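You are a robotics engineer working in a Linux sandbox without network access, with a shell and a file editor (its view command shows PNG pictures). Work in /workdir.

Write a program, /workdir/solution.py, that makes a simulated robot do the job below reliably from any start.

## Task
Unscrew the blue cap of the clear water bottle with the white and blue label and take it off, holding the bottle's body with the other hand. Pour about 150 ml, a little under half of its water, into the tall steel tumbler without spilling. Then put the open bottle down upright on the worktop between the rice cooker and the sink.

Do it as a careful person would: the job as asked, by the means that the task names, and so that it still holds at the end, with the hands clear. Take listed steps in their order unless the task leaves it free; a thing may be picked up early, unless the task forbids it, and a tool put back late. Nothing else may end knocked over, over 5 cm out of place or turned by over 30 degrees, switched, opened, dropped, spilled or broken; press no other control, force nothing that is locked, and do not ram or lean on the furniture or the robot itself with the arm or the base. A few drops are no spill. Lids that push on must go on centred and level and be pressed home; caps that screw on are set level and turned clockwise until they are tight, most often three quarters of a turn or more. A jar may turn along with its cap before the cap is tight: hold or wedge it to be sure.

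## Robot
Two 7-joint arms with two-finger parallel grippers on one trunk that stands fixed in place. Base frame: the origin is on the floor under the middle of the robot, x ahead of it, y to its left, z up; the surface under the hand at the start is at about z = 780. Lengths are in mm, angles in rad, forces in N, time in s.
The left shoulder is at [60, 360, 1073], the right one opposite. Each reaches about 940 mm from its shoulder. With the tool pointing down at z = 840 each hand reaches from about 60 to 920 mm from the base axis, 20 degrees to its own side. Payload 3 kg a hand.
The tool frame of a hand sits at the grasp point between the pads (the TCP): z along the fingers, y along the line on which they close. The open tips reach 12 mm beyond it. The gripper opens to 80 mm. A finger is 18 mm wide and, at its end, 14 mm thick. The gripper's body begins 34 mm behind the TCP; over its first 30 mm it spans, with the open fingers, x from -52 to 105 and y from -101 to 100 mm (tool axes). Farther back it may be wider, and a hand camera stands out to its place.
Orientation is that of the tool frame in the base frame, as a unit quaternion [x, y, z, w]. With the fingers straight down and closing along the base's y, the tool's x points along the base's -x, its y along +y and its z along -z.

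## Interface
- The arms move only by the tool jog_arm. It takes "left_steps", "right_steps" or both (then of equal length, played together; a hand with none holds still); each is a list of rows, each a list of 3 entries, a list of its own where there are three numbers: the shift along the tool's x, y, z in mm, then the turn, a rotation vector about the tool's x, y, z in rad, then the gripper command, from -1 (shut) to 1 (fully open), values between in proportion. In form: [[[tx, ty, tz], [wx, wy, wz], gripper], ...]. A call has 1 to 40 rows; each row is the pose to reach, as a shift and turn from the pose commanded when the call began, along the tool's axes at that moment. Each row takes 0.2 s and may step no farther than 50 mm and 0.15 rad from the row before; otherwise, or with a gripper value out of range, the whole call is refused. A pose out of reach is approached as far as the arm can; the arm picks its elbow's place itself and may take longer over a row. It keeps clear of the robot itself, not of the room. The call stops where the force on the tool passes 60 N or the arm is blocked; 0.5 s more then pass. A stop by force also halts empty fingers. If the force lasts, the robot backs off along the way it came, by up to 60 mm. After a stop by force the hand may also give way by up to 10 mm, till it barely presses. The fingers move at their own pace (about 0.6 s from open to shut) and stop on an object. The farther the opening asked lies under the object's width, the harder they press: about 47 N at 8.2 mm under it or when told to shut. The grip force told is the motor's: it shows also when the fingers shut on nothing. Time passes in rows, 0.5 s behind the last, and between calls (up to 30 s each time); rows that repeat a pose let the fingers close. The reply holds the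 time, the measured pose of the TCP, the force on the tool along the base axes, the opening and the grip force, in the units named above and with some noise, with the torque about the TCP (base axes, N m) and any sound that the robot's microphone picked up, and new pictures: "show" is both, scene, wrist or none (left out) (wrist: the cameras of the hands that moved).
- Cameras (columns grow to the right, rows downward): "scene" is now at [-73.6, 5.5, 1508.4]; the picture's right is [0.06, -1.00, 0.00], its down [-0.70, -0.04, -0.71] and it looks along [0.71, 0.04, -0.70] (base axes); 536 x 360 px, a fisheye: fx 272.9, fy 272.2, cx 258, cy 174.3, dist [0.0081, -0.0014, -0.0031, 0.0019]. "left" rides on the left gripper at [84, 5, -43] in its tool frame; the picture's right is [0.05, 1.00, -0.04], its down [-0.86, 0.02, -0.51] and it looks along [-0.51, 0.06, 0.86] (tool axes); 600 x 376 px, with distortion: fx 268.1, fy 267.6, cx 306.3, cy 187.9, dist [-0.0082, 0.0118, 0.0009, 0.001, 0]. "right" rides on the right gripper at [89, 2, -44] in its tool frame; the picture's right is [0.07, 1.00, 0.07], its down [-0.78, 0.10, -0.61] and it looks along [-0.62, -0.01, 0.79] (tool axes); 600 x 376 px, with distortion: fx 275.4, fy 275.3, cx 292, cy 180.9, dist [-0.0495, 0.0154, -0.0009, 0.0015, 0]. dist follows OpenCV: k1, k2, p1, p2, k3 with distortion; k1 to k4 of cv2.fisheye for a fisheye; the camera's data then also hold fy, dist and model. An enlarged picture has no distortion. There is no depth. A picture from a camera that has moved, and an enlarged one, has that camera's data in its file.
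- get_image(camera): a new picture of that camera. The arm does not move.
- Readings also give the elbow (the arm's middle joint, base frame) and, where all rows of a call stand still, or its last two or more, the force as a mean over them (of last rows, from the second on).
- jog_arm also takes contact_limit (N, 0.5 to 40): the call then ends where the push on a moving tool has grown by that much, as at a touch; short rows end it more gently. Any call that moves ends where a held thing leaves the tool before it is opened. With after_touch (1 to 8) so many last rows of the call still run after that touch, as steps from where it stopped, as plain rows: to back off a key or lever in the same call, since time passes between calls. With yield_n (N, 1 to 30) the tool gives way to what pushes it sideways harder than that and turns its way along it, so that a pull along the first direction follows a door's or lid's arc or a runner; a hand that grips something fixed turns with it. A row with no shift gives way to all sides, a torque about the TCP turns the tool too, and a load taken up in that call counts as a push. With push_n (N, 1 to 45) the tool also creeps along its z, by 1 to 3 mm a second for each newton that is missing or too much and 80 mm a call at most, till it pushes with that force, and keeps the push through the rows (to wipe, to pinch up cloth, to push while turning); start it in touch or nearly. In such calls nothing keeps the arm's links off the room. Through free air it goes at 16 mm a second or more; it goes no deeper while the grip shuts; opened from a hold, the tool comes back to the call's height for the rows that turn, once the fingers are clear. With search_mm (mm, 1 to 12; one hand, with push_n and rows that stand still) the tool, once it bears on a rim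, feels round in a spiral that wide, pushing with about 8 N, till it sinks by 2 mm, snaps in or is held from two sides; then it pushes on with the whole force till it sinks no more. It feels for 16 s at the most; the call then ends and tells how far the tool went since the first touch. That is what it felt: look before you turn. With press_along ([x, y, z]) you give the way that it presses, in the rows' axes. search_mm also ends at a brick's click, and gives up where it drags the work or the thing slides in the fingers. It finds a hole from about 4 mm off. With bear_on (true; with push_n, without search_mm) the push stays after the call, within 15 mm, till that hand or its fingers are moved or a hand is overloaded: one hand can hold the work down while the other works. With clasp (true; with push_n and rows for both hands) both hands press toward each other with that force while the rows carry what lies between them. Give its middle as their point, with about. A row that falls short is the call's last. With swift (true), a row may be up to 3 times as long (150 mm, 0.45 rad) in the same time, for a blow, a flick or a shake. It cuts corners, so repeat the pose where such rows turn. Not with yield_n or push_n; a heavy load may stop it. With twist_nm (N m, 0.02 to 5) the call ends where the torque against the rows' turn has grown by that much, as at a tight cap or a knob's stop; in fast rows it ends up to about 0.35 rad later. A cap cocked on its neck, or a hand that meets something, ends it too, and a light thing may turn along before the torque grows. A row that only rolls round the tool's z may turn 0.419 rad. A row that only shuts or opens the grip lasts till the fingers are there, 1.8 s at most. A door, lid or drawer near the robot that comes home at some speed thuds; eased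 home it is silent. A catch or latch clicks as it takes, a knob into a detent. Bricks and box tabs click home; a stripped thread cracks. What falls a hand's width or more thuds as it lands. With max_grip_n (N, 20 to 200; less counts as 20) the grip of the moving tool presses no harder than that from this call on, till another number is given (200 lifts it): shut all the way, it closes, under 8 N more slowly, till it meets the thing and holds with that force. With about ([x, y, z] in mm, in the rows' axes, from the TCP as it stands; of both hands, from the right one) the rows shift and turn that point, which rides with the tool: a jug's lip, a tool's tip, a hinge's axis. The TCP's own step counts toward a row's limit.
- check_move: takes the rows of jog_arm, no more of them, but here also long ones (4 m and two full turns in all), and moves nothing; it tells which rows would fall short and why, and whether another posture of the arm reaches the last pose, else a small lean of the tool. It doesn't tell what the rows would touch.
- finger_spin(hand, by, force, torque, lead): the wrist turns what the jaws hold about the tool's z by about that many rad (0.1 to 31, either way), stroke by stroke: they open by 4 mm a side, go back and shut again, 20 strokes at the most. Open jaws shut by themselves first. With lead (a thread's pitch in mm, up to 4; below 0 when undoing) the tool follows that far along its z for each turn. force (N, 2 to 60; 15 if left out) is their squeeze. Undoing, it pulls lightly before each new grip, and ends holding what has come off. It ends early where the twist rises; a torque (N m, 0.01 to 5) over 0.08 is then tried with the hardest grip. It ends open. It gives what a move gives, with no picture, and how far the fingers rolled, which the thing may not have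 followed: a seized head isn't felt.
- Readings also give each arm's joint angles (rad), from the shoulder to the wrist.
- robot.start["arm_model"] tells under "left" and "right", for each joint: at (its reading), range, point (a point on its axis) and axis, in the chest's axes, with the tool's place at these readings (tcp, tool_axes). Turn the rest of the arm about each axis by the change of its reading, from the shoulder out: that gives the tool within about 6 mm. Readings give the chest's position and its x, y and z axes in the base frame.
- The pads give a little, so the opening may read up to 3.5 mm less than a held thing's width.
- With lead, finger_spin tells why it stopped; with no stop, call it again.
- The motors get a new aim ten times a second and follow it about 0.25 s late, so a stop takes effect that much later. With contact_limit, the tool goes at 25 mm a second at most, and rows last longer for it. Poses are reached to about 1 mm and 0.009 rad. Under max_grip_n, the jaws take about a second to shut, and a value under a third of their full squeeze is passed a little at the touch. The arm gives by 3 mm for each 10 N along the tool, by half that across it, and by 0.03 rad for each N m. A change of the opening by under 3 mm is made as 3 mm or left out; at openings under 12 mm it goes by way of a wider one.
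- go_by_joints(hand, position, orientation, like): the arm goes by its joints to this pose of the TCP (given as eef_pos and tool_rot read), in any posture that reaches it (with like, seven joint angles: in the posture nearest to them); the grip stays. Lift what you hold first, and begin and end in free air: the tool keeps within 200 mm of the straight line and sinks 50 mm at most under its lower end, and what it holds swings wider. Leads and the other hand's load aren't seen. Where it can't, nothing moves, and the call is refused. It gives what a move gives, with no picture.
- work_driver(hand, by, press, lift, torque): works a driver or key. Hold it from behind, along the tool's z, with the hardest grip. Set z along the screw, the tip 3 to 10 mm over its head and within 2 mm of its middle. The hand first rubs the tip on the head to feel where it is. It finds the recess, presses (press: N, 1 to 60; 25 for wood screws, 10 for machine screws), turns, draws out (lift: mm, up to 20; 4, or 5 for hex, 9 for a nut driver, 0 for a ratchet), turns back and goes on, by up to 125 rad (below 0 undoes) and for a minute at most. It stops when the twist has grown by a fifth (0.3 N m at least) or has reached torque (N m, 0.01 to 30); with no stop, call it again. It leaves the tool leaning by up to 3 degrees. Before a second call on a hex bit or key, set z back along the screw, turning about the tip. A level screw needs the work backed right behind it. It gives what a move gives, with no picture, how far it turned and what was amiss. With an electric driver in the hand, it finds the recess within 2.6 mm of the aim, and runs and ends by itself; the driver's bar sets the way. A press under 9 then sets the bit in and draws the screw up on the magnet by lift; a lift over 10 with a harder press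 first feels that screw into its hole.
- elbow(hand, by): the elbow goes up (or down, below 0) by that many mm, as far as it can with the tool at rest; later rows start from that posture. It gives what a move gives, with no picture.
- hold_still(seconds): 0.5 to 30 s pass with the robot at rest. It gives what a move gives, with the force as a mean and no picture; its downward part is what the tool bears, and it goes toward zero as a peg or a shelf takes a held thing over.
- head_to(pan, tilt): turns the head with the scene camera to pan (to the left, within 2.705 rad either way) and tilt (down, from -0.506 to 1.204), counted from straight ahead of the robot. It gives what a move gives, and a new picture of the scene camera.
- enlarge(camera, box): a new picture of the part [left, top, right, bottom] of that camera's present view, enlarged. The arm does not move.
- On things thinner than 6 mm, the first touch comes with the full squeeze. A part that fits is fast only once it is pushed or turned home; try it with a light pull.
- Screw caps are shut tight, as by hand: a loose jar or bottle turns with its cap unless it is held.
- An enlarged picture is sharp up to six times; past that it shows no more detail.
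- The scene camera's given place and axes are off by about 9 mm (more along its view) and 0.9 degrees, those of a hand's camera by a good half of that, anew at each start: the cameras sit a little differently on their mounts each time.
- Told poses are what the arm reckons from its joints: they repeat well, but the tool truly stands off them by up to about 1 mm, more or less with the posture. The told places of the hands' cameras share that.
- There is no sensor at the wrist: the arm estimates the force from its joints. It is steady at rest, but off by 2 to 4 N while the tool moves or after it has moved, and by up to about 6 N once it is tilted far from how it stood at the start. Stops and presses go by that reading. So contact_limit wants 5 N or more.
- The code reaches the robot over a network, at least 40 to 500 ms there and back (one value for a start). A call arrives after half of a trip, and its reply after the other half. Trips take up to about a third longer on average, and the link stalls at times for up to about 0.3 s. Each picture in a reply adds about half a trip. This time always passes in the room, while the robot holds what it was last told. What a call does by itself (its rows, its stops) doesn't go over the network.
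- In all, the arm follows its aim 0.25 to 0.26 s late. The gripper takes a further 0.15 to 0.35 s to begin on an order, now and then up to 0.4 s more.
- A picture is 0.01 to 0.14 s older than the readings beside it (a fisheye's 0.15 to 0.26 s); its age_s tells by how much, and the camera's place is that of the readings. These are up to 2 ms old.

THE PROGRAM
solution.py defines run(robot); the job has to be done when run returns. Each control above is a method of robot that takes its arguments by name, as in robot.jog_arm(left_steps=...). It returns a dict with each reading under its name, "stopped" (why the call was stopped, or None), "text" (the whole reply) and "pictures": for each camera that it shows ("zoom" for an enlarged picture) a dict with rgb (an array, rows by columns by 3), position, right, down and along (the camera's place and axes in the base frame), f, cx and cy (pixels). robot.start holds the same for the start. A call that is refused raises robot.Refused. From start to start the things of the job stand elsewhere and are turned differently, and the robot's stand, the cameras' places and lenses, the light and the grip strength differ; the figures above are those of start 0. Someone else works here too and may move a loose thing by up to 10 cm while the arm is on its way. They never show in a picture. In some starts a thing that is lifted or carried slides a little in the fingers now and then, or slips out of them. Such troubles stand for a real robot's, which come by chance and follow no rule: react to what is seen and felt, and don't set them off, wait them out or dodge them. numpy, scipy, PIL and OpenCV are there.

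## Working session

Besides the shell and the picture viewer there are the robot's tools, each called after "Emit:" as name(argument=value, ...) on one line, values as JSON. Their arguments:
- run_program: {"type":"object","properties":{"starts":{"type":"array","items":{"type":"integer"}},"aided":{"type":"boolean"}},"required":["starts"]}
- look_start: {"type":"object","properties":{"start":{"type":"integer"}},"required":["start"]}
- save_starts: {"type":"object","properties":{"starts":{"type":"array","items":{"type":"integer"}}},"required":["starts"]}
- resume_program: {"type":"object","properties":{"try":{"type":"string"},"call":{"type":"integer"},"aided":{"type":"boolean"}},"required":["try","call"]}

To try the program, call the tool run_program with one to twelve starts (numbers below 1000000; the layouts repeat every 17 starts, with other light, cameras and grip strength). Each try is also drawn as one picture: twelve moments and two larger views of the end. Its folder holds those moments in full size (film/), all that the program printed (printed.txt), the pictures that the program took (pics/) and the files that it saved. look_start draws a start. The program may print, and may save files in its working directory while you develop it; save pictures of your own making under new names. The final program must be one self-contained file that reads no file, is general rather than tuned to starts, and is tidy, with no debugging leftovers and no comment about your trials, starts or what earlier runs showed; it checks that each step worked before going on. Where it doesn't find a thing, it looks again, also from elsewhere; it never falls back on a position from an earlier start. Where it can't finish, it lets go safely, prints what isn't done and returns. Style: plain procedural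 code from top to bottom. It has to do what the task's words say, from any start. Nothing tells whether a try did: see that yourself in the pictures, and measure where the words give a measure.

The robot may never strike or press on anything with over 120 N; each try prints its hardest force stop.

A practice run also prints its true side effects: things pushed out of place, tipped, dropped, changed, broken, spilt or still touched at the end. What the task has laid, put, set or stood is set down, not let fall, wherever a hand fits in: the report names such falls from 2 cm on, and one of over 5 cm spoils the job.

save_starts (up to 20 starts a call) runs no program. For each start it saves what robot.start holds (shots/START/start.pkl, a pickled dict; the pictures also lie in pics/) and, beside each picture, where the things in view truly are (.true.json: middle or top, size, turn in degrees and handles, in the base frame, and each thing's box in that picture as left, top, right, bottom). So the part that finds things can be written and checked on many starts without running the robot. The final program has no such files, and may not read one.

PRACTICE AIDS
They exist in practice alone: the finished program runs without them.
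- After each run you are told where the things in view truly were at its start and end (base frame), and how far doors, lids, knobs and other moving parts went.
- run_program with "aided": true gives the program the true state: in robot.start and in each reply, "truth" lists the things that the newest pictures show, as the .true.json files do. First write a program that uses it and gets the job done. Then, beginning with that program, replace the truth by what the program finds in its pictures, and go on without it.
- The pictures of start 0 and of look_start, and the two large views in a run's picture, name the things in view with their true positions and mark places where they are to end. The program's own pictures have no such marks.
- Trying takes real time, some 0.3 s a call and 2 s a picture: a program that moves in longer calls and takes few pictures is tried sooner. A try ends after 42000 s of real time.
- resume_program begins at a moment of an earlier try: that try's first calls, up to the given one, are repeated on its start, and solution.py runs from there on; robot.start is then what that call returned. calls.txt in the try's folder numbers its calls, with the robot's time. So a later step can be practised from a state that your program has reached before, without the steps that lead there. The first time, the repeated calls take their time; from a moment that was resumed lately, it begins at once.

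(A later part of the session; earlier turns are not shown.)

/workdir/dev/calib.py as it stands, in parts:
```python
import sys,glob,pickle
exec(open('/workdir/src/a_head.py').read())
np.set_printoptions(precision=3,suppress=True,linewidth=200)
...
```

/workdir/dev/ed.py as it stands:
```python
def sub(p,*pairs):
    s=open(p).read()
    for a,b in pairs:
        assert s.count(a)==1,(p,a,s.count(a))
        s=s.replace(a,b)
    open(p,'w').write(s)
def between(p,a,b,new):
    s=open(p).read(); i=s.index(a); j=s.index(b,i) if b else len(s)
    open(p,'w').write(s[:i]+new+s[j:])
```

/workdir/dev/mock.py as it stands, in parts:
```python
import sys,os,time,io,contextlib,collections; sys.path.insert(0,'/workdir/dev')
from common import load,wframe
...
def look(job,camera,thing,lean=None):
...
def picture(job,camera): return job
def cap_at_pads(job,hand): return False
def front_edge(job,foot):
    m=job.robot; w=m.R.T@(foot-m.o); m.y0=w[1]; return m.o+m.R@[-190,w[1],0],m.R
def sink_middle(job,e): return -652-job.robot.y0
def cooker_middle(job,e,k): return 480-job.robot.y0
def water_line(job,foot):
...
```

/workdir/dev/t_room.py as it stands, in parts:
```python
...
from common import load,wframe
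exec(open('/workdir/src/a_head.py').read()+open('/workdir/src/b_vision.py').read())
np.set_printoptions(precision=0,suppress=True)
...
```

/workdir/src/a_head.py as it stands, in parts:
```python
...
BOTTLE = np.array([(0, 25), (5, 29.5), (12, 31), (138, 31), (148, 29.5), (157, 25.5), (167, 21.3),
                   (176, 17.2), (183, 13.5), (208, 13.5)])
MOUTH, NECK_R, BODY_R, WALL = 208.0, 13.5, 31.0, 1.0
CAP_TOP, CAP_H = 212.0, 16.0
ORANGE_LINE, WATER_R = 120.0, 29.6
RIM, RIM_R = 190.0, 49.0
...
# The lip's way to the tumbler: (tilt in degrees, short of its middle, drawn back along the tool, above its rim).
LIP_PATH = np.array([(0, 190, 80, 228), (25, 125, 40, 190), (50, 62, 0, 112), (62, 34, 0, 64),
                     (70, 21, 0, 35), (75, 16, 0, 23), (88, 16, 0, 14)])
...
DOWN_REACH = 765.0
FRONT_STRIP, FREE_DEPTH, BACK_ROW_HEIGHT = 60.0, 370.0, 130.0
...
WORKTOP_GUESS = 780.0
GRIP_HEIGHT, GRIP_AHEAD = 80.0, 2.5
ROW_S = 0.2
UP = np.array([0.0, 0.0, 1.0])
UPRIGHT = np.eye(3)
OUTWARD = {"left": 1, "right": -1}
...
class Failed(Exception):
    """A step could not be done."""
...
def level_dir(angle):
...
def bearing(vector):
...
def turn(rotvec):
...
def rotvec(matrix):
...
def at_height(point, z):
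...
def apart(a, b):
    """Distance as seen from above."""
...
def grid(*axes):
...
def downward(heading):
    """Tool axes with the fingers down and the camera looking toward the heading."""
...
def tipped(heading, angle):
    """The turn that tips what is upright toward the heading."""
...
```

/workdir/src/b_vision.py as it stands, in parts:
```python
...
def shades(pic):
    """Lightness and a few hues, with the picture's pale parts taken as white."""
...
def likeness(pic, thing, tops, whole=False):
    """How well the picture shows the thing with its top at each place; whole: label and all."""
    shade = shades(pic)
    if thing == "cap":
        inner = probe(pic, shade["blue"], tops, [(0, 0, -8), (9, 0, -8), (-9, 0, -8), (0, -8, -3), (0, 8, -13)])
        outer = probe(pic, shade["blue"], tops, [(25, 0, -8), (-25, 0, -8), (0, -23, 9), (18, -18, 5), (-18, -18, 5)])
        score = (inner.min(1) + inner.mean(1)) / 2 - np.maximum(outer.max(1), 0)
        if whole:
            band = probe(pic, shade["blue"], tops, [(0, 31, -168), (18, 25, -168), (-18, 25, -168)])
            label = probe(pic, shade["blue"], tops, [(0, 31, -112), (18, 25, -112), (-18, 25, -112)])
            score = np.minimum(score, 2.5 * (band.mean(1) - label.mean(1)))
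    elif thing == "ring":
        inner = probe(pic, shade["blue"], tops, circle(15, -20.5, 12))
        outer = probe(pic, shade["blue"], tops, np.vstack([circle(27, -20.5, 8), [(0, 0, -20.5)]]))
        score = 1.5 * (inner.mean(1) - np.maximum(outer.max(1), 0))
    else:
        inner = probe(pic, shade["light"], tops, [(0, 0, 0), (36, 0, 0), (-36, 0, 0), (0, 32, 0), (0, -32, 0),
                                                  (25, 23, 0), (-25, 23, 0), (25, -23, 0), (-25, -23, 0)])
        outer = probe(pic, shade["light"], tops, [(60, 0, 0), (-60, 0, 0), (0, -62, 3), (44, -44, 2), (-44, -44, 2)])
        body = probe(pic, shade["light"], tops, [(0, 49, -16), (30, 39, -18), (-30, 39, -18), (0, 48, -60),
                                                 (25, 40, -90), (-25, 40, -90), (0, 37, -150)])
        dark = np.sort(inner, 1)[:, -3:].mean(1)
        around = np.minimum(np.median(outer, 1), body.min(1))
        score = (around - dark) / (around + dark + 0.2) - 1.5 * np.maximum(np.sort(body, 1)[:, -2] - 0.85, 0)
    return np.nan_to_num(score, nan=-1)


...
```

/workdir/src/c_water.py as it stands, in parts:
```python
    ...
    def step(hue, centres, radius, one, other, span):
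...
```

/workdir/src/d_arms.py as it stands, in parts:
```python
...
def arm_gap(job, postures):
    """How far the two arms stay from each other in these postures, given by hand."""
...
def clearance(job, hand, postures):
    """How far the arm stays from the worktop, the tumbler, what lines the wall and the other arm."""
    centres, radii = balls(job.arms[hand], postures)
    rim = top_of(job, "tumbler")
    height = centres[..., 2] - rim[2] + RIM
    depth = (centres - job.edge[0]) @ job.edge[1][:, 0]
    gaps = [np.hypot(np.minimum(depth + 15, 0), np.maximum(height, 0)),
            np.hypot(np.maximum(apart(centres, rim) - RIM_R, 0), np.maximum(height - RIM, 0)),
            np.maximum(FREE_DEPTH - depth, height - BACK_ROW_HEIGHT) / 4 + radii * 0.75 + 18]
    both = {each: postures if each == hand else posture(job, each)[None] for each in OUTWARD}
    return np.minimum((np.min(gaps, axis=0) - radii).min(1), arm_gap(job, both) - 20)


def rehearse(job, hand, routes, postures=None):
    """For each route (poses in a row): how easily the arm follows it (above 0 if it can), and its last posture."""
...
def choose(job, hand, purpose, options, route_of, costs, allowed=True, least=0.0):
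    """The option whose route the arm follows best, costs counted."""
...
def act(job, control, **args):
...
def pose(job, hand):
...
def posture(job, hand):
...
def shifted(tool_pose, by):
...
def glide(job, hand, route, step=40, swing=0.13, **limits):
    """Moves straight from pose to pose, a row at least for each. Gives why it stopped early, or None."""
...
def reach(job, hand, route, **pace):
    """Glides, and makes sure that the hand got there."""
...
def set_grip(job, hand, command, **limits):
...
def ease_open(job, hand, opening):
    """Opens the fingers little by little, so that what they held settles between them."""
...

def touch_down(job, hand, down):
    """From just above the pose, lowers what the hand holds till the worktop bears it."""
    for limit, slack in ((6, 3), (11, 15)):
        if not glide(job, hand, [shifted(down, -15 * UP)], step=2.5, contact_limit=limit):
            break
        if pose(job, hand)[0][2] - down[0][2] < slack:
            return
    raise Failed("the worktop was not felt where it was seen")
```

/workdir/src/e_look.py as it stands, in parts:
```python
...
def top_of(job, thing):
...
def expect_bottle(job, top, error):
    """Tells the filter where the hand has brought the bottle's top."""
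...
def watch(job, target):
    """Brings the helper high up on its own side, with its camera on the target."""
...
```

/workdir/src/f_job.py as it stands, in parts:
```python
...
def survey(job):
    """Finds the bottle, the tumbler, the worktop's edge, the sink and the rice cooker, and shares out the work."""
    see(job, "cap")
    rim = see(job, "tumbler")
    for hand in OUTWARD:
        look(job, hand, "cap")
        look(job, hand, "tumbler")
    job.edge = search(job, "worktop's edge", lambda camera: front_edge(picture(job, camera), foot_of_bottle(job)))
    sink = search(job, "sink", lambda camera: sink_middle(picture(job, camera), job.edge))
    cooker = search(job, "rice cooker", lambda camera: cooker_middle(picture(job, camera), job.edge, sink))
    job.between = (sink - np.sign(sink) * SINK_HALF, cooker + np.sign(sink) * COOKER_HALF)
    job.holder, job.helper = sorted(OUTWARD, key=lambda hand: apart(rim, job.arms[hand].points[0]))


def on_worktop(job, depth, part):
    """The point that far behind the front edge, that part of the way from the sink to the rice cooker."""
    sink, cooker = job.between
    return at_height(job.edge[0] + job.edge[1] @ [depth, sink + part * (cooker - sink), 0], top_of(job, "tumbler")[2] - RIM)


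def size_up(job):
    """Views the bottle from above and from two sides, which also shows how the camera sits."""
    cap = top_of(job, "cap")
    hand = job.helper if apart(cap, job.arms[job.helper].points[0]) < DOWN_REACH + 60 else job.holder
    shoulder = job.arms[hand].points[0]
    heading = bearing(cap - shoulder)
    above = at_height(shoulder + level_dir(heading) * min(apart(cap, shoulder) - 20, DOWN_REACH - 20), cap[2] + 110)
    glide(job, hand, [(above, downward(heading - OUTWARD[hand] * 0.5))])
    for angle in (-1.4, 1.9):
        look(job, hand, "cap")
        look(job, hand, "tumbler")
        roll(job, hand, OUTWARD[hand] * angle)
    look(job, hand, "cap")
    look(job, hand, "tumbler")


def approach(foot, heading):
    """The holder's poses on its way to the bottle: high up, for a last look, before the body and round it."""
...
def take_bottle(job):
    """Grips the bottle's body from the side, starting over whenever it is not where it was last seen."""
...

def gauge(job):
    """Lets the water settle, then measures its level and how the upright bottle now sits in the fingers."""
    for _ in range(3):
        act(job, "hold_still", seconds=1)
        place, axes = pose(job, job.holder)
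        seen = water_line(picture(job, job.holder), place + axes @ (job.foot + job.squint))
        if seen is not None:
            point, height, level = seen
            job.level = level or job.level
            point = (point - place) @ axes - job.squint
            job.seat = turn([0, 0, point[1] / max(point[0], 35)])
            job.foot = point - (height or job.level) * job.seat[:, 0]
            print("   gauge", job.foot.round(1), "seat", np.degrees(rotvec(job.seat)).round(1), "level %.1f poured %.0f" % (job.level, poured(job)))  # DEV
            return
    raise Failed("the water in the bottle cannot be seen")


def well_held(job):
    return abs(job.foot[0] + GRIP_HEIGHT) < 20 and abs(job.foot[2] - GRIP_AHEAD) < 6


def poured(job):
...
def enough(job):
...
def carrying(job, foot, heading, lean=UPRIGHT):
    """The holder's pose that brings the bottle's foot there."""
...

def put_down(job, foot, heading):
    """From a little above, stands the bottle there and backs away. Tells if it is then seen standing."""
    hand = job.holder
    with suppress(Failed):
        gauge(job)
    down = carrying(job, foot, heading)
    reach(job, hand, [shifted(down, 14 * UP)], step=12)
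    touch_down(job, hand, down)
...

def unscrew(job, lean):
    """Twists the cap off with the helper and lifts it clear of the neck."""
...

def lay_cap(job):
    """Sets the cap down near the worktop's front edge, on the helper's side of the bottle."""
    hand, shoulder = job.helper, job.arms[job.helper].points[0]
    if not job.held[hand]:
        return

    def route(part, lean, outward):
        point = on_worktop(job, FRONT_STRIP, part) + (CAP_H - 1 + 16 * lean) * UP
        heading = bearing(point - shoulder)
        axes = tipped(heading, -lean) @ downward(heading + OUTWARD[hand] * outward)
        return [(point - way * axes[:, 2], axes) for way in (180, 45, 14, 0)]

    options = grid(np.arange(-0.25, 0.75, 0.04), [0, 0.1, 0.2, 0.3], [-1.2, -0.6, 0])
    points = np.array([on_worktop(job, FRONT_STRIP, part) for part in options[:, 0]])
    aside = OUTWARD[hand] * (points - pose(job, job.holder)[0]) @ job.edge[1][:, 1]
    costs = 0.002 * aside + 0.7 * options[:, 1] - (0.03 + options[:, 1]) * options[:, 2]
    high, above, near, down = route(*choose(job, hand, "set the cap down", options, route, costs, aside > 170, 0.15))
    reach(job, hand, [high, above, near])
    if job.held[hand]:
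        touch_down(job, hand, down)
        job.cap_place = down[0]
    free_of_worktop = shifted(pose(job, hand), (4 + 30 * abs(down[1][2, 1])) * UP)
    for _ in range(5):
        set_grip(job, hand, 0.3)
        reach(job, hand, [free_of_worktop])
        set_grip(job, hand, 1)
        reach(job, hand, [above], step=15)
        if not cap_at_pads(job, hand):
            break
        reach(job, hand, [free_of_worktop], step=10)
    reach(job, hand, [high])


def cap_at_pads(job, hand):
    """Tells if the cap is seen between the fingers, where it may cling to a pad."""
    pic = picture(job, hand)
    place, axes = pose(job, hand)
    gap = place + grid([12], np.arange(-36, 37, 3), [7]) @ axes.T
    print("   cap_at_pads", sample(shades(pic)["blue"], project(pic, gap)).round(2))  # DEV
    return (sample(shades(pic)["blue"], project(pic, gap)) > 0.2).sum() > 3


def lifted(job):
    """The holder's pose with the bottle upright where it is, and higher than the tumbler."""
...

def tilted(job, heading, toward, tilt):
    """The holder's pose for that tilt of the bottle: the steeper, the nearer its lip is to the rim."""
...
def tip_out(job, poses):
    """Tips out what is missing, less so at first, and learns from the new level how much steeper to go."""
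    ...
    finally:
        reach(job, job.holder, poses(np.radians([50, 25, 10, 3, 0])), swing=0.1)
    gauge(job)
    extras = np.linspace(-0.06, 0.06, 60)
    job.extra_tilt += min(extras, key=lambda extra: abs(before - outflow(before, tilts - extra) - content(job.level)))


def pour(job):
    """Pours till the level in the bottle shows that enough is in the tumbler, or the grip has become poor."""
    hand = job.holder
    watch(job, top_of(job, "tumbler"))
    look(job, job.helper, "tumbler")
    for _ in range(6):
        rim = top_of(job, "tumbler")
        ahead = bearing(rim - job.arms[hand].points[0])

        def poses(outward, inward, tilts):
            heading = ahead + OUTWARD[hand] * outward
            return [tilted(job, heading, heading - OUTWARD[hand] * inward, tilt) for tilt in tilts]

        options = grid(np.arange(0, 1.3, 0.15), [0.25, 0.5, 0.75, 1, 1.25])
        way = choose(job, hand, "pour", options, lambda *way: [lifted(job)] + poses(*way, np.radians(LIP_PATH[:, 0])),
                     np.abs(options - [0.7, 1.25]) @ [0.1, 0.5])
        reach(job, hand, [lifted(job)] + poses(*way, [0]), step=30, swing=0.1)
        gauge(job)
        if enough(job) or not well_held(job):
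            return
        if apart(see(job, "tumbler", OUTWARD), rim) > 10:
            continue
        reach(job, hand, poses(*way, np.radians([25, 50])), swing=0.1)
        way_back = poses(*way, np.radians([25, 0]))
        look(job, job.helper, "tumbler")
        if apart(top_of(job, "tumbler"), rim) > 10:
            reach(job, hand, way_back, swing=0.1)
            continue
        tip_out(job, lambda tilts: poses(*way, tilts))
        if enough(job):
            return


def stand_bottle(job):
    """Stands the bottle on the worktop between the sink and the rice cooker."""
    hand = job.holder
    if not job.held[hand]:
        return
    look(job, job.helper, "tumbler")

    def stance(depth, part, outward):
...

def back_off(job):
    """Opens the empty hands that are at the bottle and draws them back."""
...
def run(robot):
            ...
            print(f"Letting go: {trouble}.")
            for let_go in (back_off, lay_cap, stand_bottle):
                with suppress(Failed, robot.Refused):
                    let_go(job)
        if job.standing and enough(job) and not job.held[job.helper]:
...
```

```bash
cd /workdir && cp -r src keep/src_015 && cat > /tmp/e3.py <<'EOF'
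import sys; sys.path.insert(0,'/workdir/dev')
from ed import sub,between
f='/workdir/src/f_job.py'; d='/workdir/src/d_arms.py'; a='/workdir/src/a_head.py'; v='/workdir/src/b_vision.py'
sub(d,('''    both = {each: postures if each == hand else posture(job, each)[None] for each in OUTWARD}
    return np.minimum((np.min(gaps, axis=0) - radii).min(1), arm_gap(job, both) - 20)
''','''    present = {each: posture(job, each)[None] for each in OUTWARD}
    margin = np.minimum(arm_gap(job, present) - 15, 20)
    return np.minimum((np.min(gaps, axis=0) - radii).min(1), arm_gap(job, {**present, hand: postures}) - margin)
'''.replace('present','current')))
between(d,'def touch_down(',None,'''def touch_down(job, hand, down):
    """Lowers what the hand holds till the worktop bears it: at that pose, or twice at the same height."""
    expected = down[0][2]
    for limit in (6, 11, 11, 11):
        if not glide(job, hand, [shifted(down, -15 * UP)], step=2.5, contact_limit=limit):
            break
        height = pose(job, hand)[0][2]
        if height < down[0][2] or abs(height - expected) < 3:
            return
        expected = height
    raise Failed("the worktop was not felt where it was seen")
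''')
sub(a,('(0, 190, 80, 228), (25, 125, 40, 190)','(0, 190, 105, 228), (25, 125, 50, 190)'),
 ('GRIP_HEIGHT, GRIP_AHEAD = 80.0, 2.5','GRIP_HEIGHT, GRIP_AHEAD, LOW_LIFT = 80.0, 2.5, 30.0'))
sub(v,('''        dark = np.sort(inner, 1)[:, -3:].mean(1)
''','''        outer, body = (np.where(np.isnan(ring), body[:, :1], ring) for ring in (outer, body))
        dark = np.sort(inner, 1)[:, -3:].mean(1)
'''))
between(f,'def on_worktop(','def size_up(','''def worktop_height(job):
    return top_of(job, "tumbler")[2] - RIM


def on_worktop(job, depth, part):
    """The point that far behind the front edge, that part of the way from the sink to the rice cooker."""
    sink, cooker = job.between
    return at_height(job.edge[0] + job.edge[1] @ [depth, sink + part * (cooker - sink), 0], worktop_height(job))


def front_places(*more):
    """Options (depth, part, more) for places near the front edge, where the sink leaves just a strip."""
    options = grid(FRONT_STRIP + np.array([0, 45, 90]), np.arange(-0.21, 0.75, 0.06), *more)
    return options[(options[:, 0] == FRONT_STRIP) | (options[:, 1] > 0)]


''')
between(f,'def gauge(','def well_held(','''def gauge(job):
    """Lets the water settle, then measures its level and the bottle's seat in the fingers. Tells if it could."""
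    for _ in range(3):
        act(job, "hold_still", seconds=1)
        place, axes = pose(job, job.holder)
        seen = water_line(picture(job, job.holder), place + axes @ (job.foot + job.squint))
        if seen is not None and (seen[1] or job.level > ORANGE_LINE):
            point, height, level = seen
            job.level = level or job.level
            point = (point - place) @ axes - job.squint
            job.seat = turn([0, 0, point[1] / max(point[0], 35)])
            job.foot = point - (height or job.level) * job.seat[:, 0]
            print("   gauge", job.foot.round(1), "seat", np.degrees(rotvec(job.seat)).round(1), "level %.1f poured %.0f" % (job.level, poured(job)))  # DEV
            return True
    return False


''')
between(f,'def put_down(','def unscrew(','''def held_at(job):
    """Where the holder has the bottle's foot, and its own heading."""
    place, axes = pose(job, job.holder)
    return place + axes @ job.foot, bearing(axes[:, 2])


def set_down(job, foot, heading, lean=UPRIGHT):
    """Lowers the bottle till it rests there, all the way by touch if its seat is unknown. Tells if it is well held."""
    known = gauge(job)
    good = known and well_held(job)
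    lean = lean if good else UPRIGHT
    foot = at_height(foot, worktop_height(job) + BOTTLE[0, 1] * np.linalg.norm(rotvec(lean)))
    down = carrying(job, foot, heading, lean)
    if known:
        reach(job, job.holder, [shifted(down, LOW_LIFT * UP), shifted(down, 18 * UP)], step=20, swing=0.06)
    touch_down(job, job.holder, down)
    expect_bottle(job, foot + CAP_TOP * lean @ UP, 4)
    return good


def let_go(job):
    """Leaves the bottle standing and backs away. Tells if it is then seen there."""
    hand = job.holder
    foot, heading = held_at(job)
    ease_open(job, hand, 80)
    reach(job, hand, [shifted(pose(job, hand), -75 * level_dir(heading))], step=15)
    near = approach(at_height(foot, worktop_height(job)), heading)[1]
    reach(job, hand, [near, shifted(near, 60 * UP - 50 * level_dir(heading))])
    return apart(see(job, job.mark, [hand]), foot) < 40


def rest(job, foot, heading, lean=UPRIGHT):
    """Rests the held bottle there. If it has slid in the fingers, lets go of it, to take it anew."""
    if not set_down(job, foot, heading, lean):
        watch(job, top_of(job, "cap"))
        let_go(job)
        raise Failed("the bottle slid in the fingers")


def lift(job):
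    """If the bottle rests on the worktop, raises it a little and makes sure that it has come along."""
    for _ in range(3):
        if held_at(job)[0][2] > worktop_height(job) + LOW_LIFT / 3:
            return
        reach(job, job.holder, [shifted(pose(job, job.holder), LOW_LIFT * UP)], step=12)
        if not (gauge(job) and well_held(job)):
            rest(job, *held_at(job))
    raise Failed("the bottle could not be lifted")


def carry(job, purpose, options, stance, costs):
    """Carries the bottle level and upright to above the best of these stances (foot, heading, lean), and gives it."""
    lift(job)
    start, first_heading = held_at(job)
    height = max(start[2], worktop_height(job) + LOW_LIFT)

    def route(*way):
        foot, heading, lean = stance(*way)
        return [carrying(job, at_height(start, height), first_heading), carrying(job, at_height(foot, height), heading),
                carrying(job, foot, heading, lean)]

    rim = top_of(job, "tumbler")
    paths = np.array([np.linspace(start, stance(*way)[0], 20) for way in options])[:, -1 if height > rim[2] else 2:]
    free = (apart(paths, rim).min(1) > BODY_R + RIM_R + 15) & (apart(paths[:, -1], job.cap_place) > 90)
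    crowding = np.maximum(150 - apart(paths, rim).min(1), 0) / 150
    way = choose(job, job.holder, purpose, options, route, costs + crowding, free)
    reach(job, job.holder, route(*way)[:2], step=22, swing=0.07)
    return stance(*way)


def carry_home(job):
    """Carries the bottle to above a free place between the sink and the rice cooker."""
    def stance(depth, part, outward):
        foot = on_worktop(job, depth, part)
        return foot, bearing(foot - job.arms[job.holder].points[0]) + OUTWARD[job.holder] * outward, UPRIGHT

    options = grid([80, 115, 150, 190, 230], np.arange(0.2, 0.81, 0.1), [0.3, 0.6, 0.9, 1.2])
    return carry(job, "stand the bottle down", options, stance, np.abs(options - [160, 0.5, 0.7]) @ [0.001, 0.8, 0.1])


def present(job):
    """If need be, brings the bottle within the helper's reach, even leaning it that way. Gives its lean."""
    hand, shoulder = job.holder, job.arms[job.helper].points[0]
    start = held_at(job)[0]
    if apart(shoulder, start) < DOWN_REACH + 10:
        expect_bottle(job, start + CAP_TOP * UP, 3)
        return UPRIGHT

    def stance(depth, part, outward, veer):
        foot = on_worktop(job, depth, part)
        angle = max(apart(shoulder, foot) - DOWN_REACH, 0) / 400 / np.cos(veer)
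        return (foot, bearing(foot - job.arms[hand].points[0]) + OUTWARD[hand] * outward,
                tipped(bearing(shoulder - foot) + OUTWARD[hand] * veer, angle))

    options = front_places(np.arange(0.3, 1, 0.15), [0, 0.35, 0.7])
    feet, headings, leans = (np.array(column) for column in zip(*[stance(*way) for way in options]))
    routes = {hand: [[carrying(job, *each)] for each in zip(feet, headings, leans)],
              job.helper: [[(foot + CAP_TOP * lean @ UP, lean @ downward(bearing(foot - shoulder)))]
                           for foot, lean in zip(feet, leans)]}
    gaps = arm_gap(job, {each: rehearse(job, each, routes[each])[1] for each in OUTWARD})
    costs = (apart(feet, start) / 1500 + 0.1 * np.abs(options[:, 2] - 0.75)
             + 7 * np.linalg.norm(rotvec(leans), axis=1) + np.maximum(35 - gaps, 0) / 40)
    foot, heading, lean = carry(job, "bring the bottle nearer", options, stance, costs)
    rest(job, foot, heading, lean)
    return lean


''')
between(f,'def lay_cap(','def lifted(','''def lay_cap(job):
    """Sets the cap down on the worktop's front part, on the helper's side of the bottle."""
    hand, shoulder = job.helper, job.arms[job.helper].points[0]
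    if not job.held[hand]:
        return

    def route(depth, part, lean, outward):
        point = on_worktop(job, depth, part) + (CAP_H - 1 + 16 * lean) * UP
        heading = bearing(point - shoulder)
        axes = tipped(heading, -lean) @ downward(heading + OUTWARD[hand] * outward)
        return [(point - way * axes[:, 2], axes) for way in (180, 45, 16, 0)]

    options = front_places([0, 0.1, 0.2, 0.3], [-0.6, 0])
    points = np.array([on_worktop(job, *option[:2]) for option in options])
    aside = OUTWARD[hand] * (points - pose(job, job.holder)[0]) @ job.edge[1][:, 1]
    costs = 0.0005 * aside + np.abs(options) @ [-0.001, 0, 1.5, 0.1]
    high, above, near, down = route(*choose(job, hand, "set the cap down", options, route, costs, aside > 170, 0.3))
    reach(job, hand, [high, above, near])
    if job.held[hand]:
        touch_down(job, hand, down)
        job.cap_place = down[0]
        release_cap(job, hand)
    reach(job, hand, [above, high])
    job.grip[hand] = 1


def blue_at_fingers(job, hand):
    blue = shades(picture(job, hand))["blue"] > 0.2
    rows, columns = blue.shape
    return blue[rows // 2:, columns // 4:-columns // 4]


def release_cap(job, hand):
    """Opens the fingers and rises a little. If the cap clings to a pad, rocks it off against the worktop."""
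    place, axes = pose(job, hand)
    set_grip(job, hand, 0.3)
    for _ in range(6):
        before = blue_at_fingers(job, hand)
        reach(job, hand, [(place + 15 * UP, axes)], step=8)
        print("   cling", before.sum(), (before & blue_at_fingers(job, hand)).sum() / before.sum())  # DEV
        if (before & blue_at_fingers(job, hand)).sum() <= 0.82 * before.sum():
            return
        glide(job, hand, [(place, axes @ turn([0, angle, 0])) for angle in (0, 0.25, -0.25, 0)], step=8, swing=0.1)
    raise Failed("the cap clings to a finger")


''')
between(f,'def lifted(','def tilted(','')
between(f,'def pour(','def back_off(','''def pour(job):
    """Pours till the level in the bottle shows that enough is in the tumbler, or the grip has become poor."""
    hand = job.holder
    watch(job, top_of(job, "tumbler"))
    look(job, job.helper, "tumbler")
    lift(job)
    for _ in range(6):
        rim = top_of(job, "tumbler")
        ahead = bearing(rim - job.arms[hand].points[0])
        foot, first_heading = held_at(job)
        raised = carrying(job, at_height(foot, rim[2] + 20), first_heading)

        def poses(outward, inward, tilts):
            heading = ahead + OUTWARD[hand] * outward
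            return [tilted(job, heading, heading - OUTWARD[hand] * inward, tilt) for tilt in tilts]

        options = grid(np.arange(0, 1.3, 0.15), [0.25, 0.5, 0.75, 1, 1.25])
        way = choose(job, hand, "pour", options, lambda *way: [raised] + poses(*way, np.radians(LIP_PATH[:, 0])),
                     np.abs(options - [0.7, 1.25]) @ [0.1, 0.5])
        reach(job, hand, [raised] + poses(*way, [0]), step=30, swing=0.1)
        if not (gauge(job) and well_held(job)) or enough(job):
            return
        if apart(see(job, "tumbler", OUTWARD), rim) > 10:
            continue
        reach(job, hand, poses(*way, np.radians([25, 50])), swing=0.1)
        way_back = poses(*way, np.radians([25, 0]))
        look(job, job.helper, "tumbler")
        if apart(top_of(job, "tumbler"), rim) > 10:
            reach(job, hand, way_back, swing=0.1)
            continue
        tip_out(job, lambda tilts: poses(*way, tilts))
        if enough(job):
            return


def stand_bottle(job):
    """Stands the bottle on the worktop between the sink and the rice cooker."""
    if job.held[job.holder]:
        look(job, job.helper, "tumbler")
        set_down(job, *carry_home(job))
        job.standing = let_go(job)


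def work(job):
    """Does what is left of the job, in its order."""
    if job.between is None:
        survey(job)
        size_up(job)
    if not job.held[job.holder] and not (job.standing and enough(job)):
        take_bottle(job)
    if job.mark == "cap":
        unscrew(job, present(job))
    try:
        lay_cap(job)
    except NoWay:
        with suppress(NoWay):
            rest(job, *carry_home(job))
            lay_cap(job)
    if not enough(job):
        pour(job)
    stand_bottle(job)
    lay_cap(job)


''')
sub(f,('''swing=0.1)
    gauge(job)
    extras''','''swing=0.1)
    if not gauge(job):
        raise Failed("the water in the bottle cannot be seen")
    extras'''),
('''            for let_go in (back_off, lay_cap, stand_bottle):
                with suppress(Failed, robot.Refused):
                    let_go(job)''','''            for step in (back_off, lay_cap, stand_bottle, lay_cap):
                with suppress(Failed, robot.Refused):
                    step(job)'''),
('''    job.holder, job.helper = sorted(''','''    print("   between", [(job.edge[0] + job.edge[1][:, 1] * y).round() for y in job.between])  # DEV
    job.holder, job.helper = sorted('''))
sub('/workdir/dev/mock.py',('def cap_at_pads(job,hand): return False\n','def blue_at_fingers(job,hand): return np.random.rand(300)<.5\n'),('-652-job','-625-job'))
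EOF
python3 /tmp/e3.py; python3 dev/mock.py | cut -c1-420
```

```text
0 B[  -3. -277.] U[ 123. -178.] right t=134 cpu 1.4 aa (53, 48) room 0.27 pot 163 cook 189 tap 229 watch:0.50 swing:0.50[0.75, 0.5] grip:0.50 bring:0.50[105.0, 0.09, 0.75, 0.0] set:0.50[150.0, 0.45, 0.0, 0.0] watch:0.50 pour:0.42[0.75, 1.25] stand:0.50[150.0, 0.3, 0.6] 
1 B[ -46. -310.] U[ 255. -116.] left t=186 cpu 2.9 aa (-4, 88) room 0.25 pot 145 cook 400 tap 217 watch:0.50 swing:0.50[1.05, 0.5] grip:0.50 bring:0.46[60.0, -0.21, 0.45, 0.7] set:-1.00[150.0, 0.69, 0.0, 0.0] watch:0.50 set:-1.00[150.0, 0.69, 0.0, 0.0] set:-1.00[150.0, 0.69, 0.0, 0.0] watch:0.50 grip:0.47 set:-1.00[150.0, 0.69, 0.0, 0.0] stand:0.50[150.0, 0.5, 1.2] set:0.31[60.0, -0.21, 0.2, 0.0] watch:0.50 pour:0.42
2 B[ -23. -284.] U[ 91. -65.] right t=135 cpu 1.5 aa (52, 48) room 0.27 pot 242 cook 289 tap 199 watch:0.50 swing:0.50[0.75, 0.5] grip:0.50 bring:0.50[60.0, 0.21, 0.75, 0.0] set:0.47[60.0, 0.51, 0.1, 0.0] watch:0.50 pour:0.43[0.75, 1.25] stand:0.41[150.0, 0.5, 0.6] 
3 B[ -41. -321.] U[  92. -167.] left t=136 cpu 1.1 aa (43, 37) room 0.25 pot 254 cook 324 tap 159 watch:0.50 swing:0.50[0.75, 0.5] grip:0.50 set:-1.00[150.0, 0.69, 0.0, 0.0] stand:0.50[115.0, 0.5, 0.6] set:0.50[150.0, 0.09, 0.0, 0.0] watch:0.50 pour:0.42[0.75, 1.25] stand:0.50[150.0, 0.5, 0.6] 
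4 B[ -47. -315.] U[ 142. -224.] left t=136 cpu 1.2 aa (43, 37) room 0.25 pot 250 cook 338 tap 117 watch:0.50 swing:0.50[0.75, 0.5] grip:0.50 set:-1.00[150.0, 0.69, 0.0, 0.0] stand:0.50[150.0, 0.5, 0.6] set:0.50[60.0, -0.03, 0.0, 0.0] watch:0.50 pour:0.42[0.75, 1.25] stand:0.50[150.0, 0.5, 0.6] 
5 B[ -29. -270.] U[ 183. -113.] left t=134 cpu 1.1 aa (43, 37) room 0.25 pot 198 cook 335 tap 90 watch:0.50 swing:0.50[0.75, 0.5] grip:0.50 set:-1.00[150.0, 0.69, 0.0, 0.0] stand:0.50[150.0, 0.5, 0.6] set:0.50[150.0, 0.03, 0.0, 0.0] watch:0.50 pour:0.42[0.75, 1.25] stand:0.50[150.0, 0.5, 0.6] 
6 B[ -48. -291.] U[ 225. -130.] left t=134 cpu 1.2 aa (43, 37) room 0.25 pot 177 cook 333 tap 130 watch:0.50 swing:0.50[0.75, 0.5] grip:0.50 set:-1.00[150.0, 0.69, 0.0, 0.0] stand:0.50[150.0, 0.5, 0.6] set:0.50[150.0, 0.03, 0.0, 0.0] watch:0.50 pour:0.42[0.75, 1.25] stand:0.50[150.0, 0.5, 0.6] 
7 B[ -10. -290.] U[209. -91.] left t=134 cpu 1.2 aa (43, 37) room 0.25 pot 167 cook 333 tap 105 watch:0.50 swing:0.50[0.75, 0.5] grip:0.50 set:-1.00[150.0, 0.69, 0.0, 0.0] stand:0.50[150.0, 0.5, 0.6] set:0.50[150.0, 0.03, 0.0, 0.0] watch:0.50 pour:0.42[0.75, 1.25] stand:0.50[150.0, 0.5, 0.6] 
8 B[ -28. -301.] U[  98. -126.] left t=134 cpu 1.2 aa (43, 37) room 0.25 pot 250 cook 327 tap 135 watch:0.50 swing:0.50[0.75, 0.5] grip:0.50 set:-1.00[150.0, 0.69, 0.0, 0.0] stand:0.50[115.0, 0.5, 0.6] set:0.50[150.0, 0.03, 0.0, 0.0] watch:0.50 pour:0.42[0.75, 1.25] stand:0.47[150.0, 0.5, 0.6] 
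9 B[ -25. -298.] U[ 227. -216.] left t=136 cpu 1.2 aa (43, 37) room 0.25 pot 232 cook 341 tap 100 watch:0.50 swing:0.50[0.75, 0.5] grip:0.50 set:-1.00[150.0, 0.69, 0.0, 0.0] stand:0.50[150.0, 0.5, 0.6] set:0.50[60.0, -0.03, 0.0, 0.0] watch:0.50 pour:0.42[0.75, 1.25] stand:0.50[150.0, 0.5, 0.6] 
10 B[ -55. -282.] U[ 60. -87.] left t=135 cpu 1.2 aa (43, 37) room 0.25 pot 254 cook 326 tap 138 watch:0.50 swing:0.50[0.75, 0.5] grip:0.50 set:-0.55[60.0, -0.21, 0.0, 0.0] stand:0.50[80.0, 0.5, 0.6] set:0.50[150.0, 0.09, 0.0, 0.0] watch:0.50 pour:0.42[0.9, 1.25] stand:0.45[150.0, 0.5, 0.6] 
11 B[ -69. -277.] U[263. -63.] left t=134 cpu 1.2 aa (41, 82) room 0.25 pot 115 cook 318 tap 113 watch:0.50 swing:0.50[0.75, 0.5] grip:0.50 set:-1.00[150.0, 0.69, 0.0, 0.0] stand:0.50[150.0, 0.5, 0.6] set:0.43[150.0, 0.03, 0.0, 0.0] watch:0.50 pour:0.42[0.75, 1.25] stand:0.50[150.0, 0.5, 0.6] 
12 B[ -30. -302.] U[131. -45.] left t=135 cpu 1.2 aa (43, 37) room 0.24 pot 187 cook 304 tap 140 watch:0.50 swing:0.50[0.75, 0.5] grip:0.50 set:-1.00[150.0, 0.69, 0.0, 0.0] stand:0.50[150.0, 0.5, 0.6] set:0.49[150.0, 0.03, 0.0, 0.0] watch:0.50 pour:0.42[0.75, 1.25] stand:0.43[150.0, 0.5, 0.6] 
13 B[ -48. -308.] U[ 157. -162.] left t=134 cpu 1.2 aa (43, 36) room 0.25 pot 237 cook 333 tap 102 watch:0.50 swing:0.50[0.75, 0.5] grip:0.50 set:-1.00[150.0, 0.69, 0.0, 0.0] stand:0.50[150.0, 0.5, 0.6] set:0.50[150.0, 0.03, 0.0, 0.0] watch:0.50 pour:0.42[0.75, 1.25] stand:0.50[150.0, 0.5, 0.6] 
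14 B[ -86. -284.] U[ 129. -166.] left t=135 cpu 1.2 aa (43, 37) room 0.25 pot 246 cook 325 tap 111 watch:0.50 swing:0.50[0.75, 0.5] grip:0.50 set:-0.09[60.0, -0.21, 0.0, -0.6] stand:0.50[150.0, 0.5, 0.6] set:0.50[150.0, 0.03, 0.0, 0.0] watch:0.50 pour:0.42[0.75, 1.25] stand:0.50[150.0, 0.5, 0.6] 
15 B[  14. -287.] U[132. -62.] left t=135 cpu 1.2 aa (43, 37) room 0.25 pot 196 cook 321 tap 107 watch:0.50 swing:0.50[0.75, 0.5] grip:0.50 set:-1.00[150.0, 0.69, 0.0, 0.0] stand:0.50[150.0, 0.5, 0.6] set:0.50[150.0, 0.03, 0.0, 0.0] watch:0.50 pour:0.42[0.75, 1.25] stand:0.50[150.0, 0.5, 0.6] 
16 B[ -37. -300.] U[235. -69.] left t=133 cpu 1.2 aa (43, 36) room 0.25 pot 131 cook 310 tap 111 watch:0.50 swing:0.50[0.75, 0.5] grip:0.50 set:-1.00[150.0, 0.69, 0.0, 0.0] stand:0.50[150.0, 0.5, 0.6] set:0.50[150.0, 0.03, 0.0, 0.0] watch:0.50 pour:0.42[0.75, 1.25] stand:0.50[150.0, 0.5, 0.6] 
```

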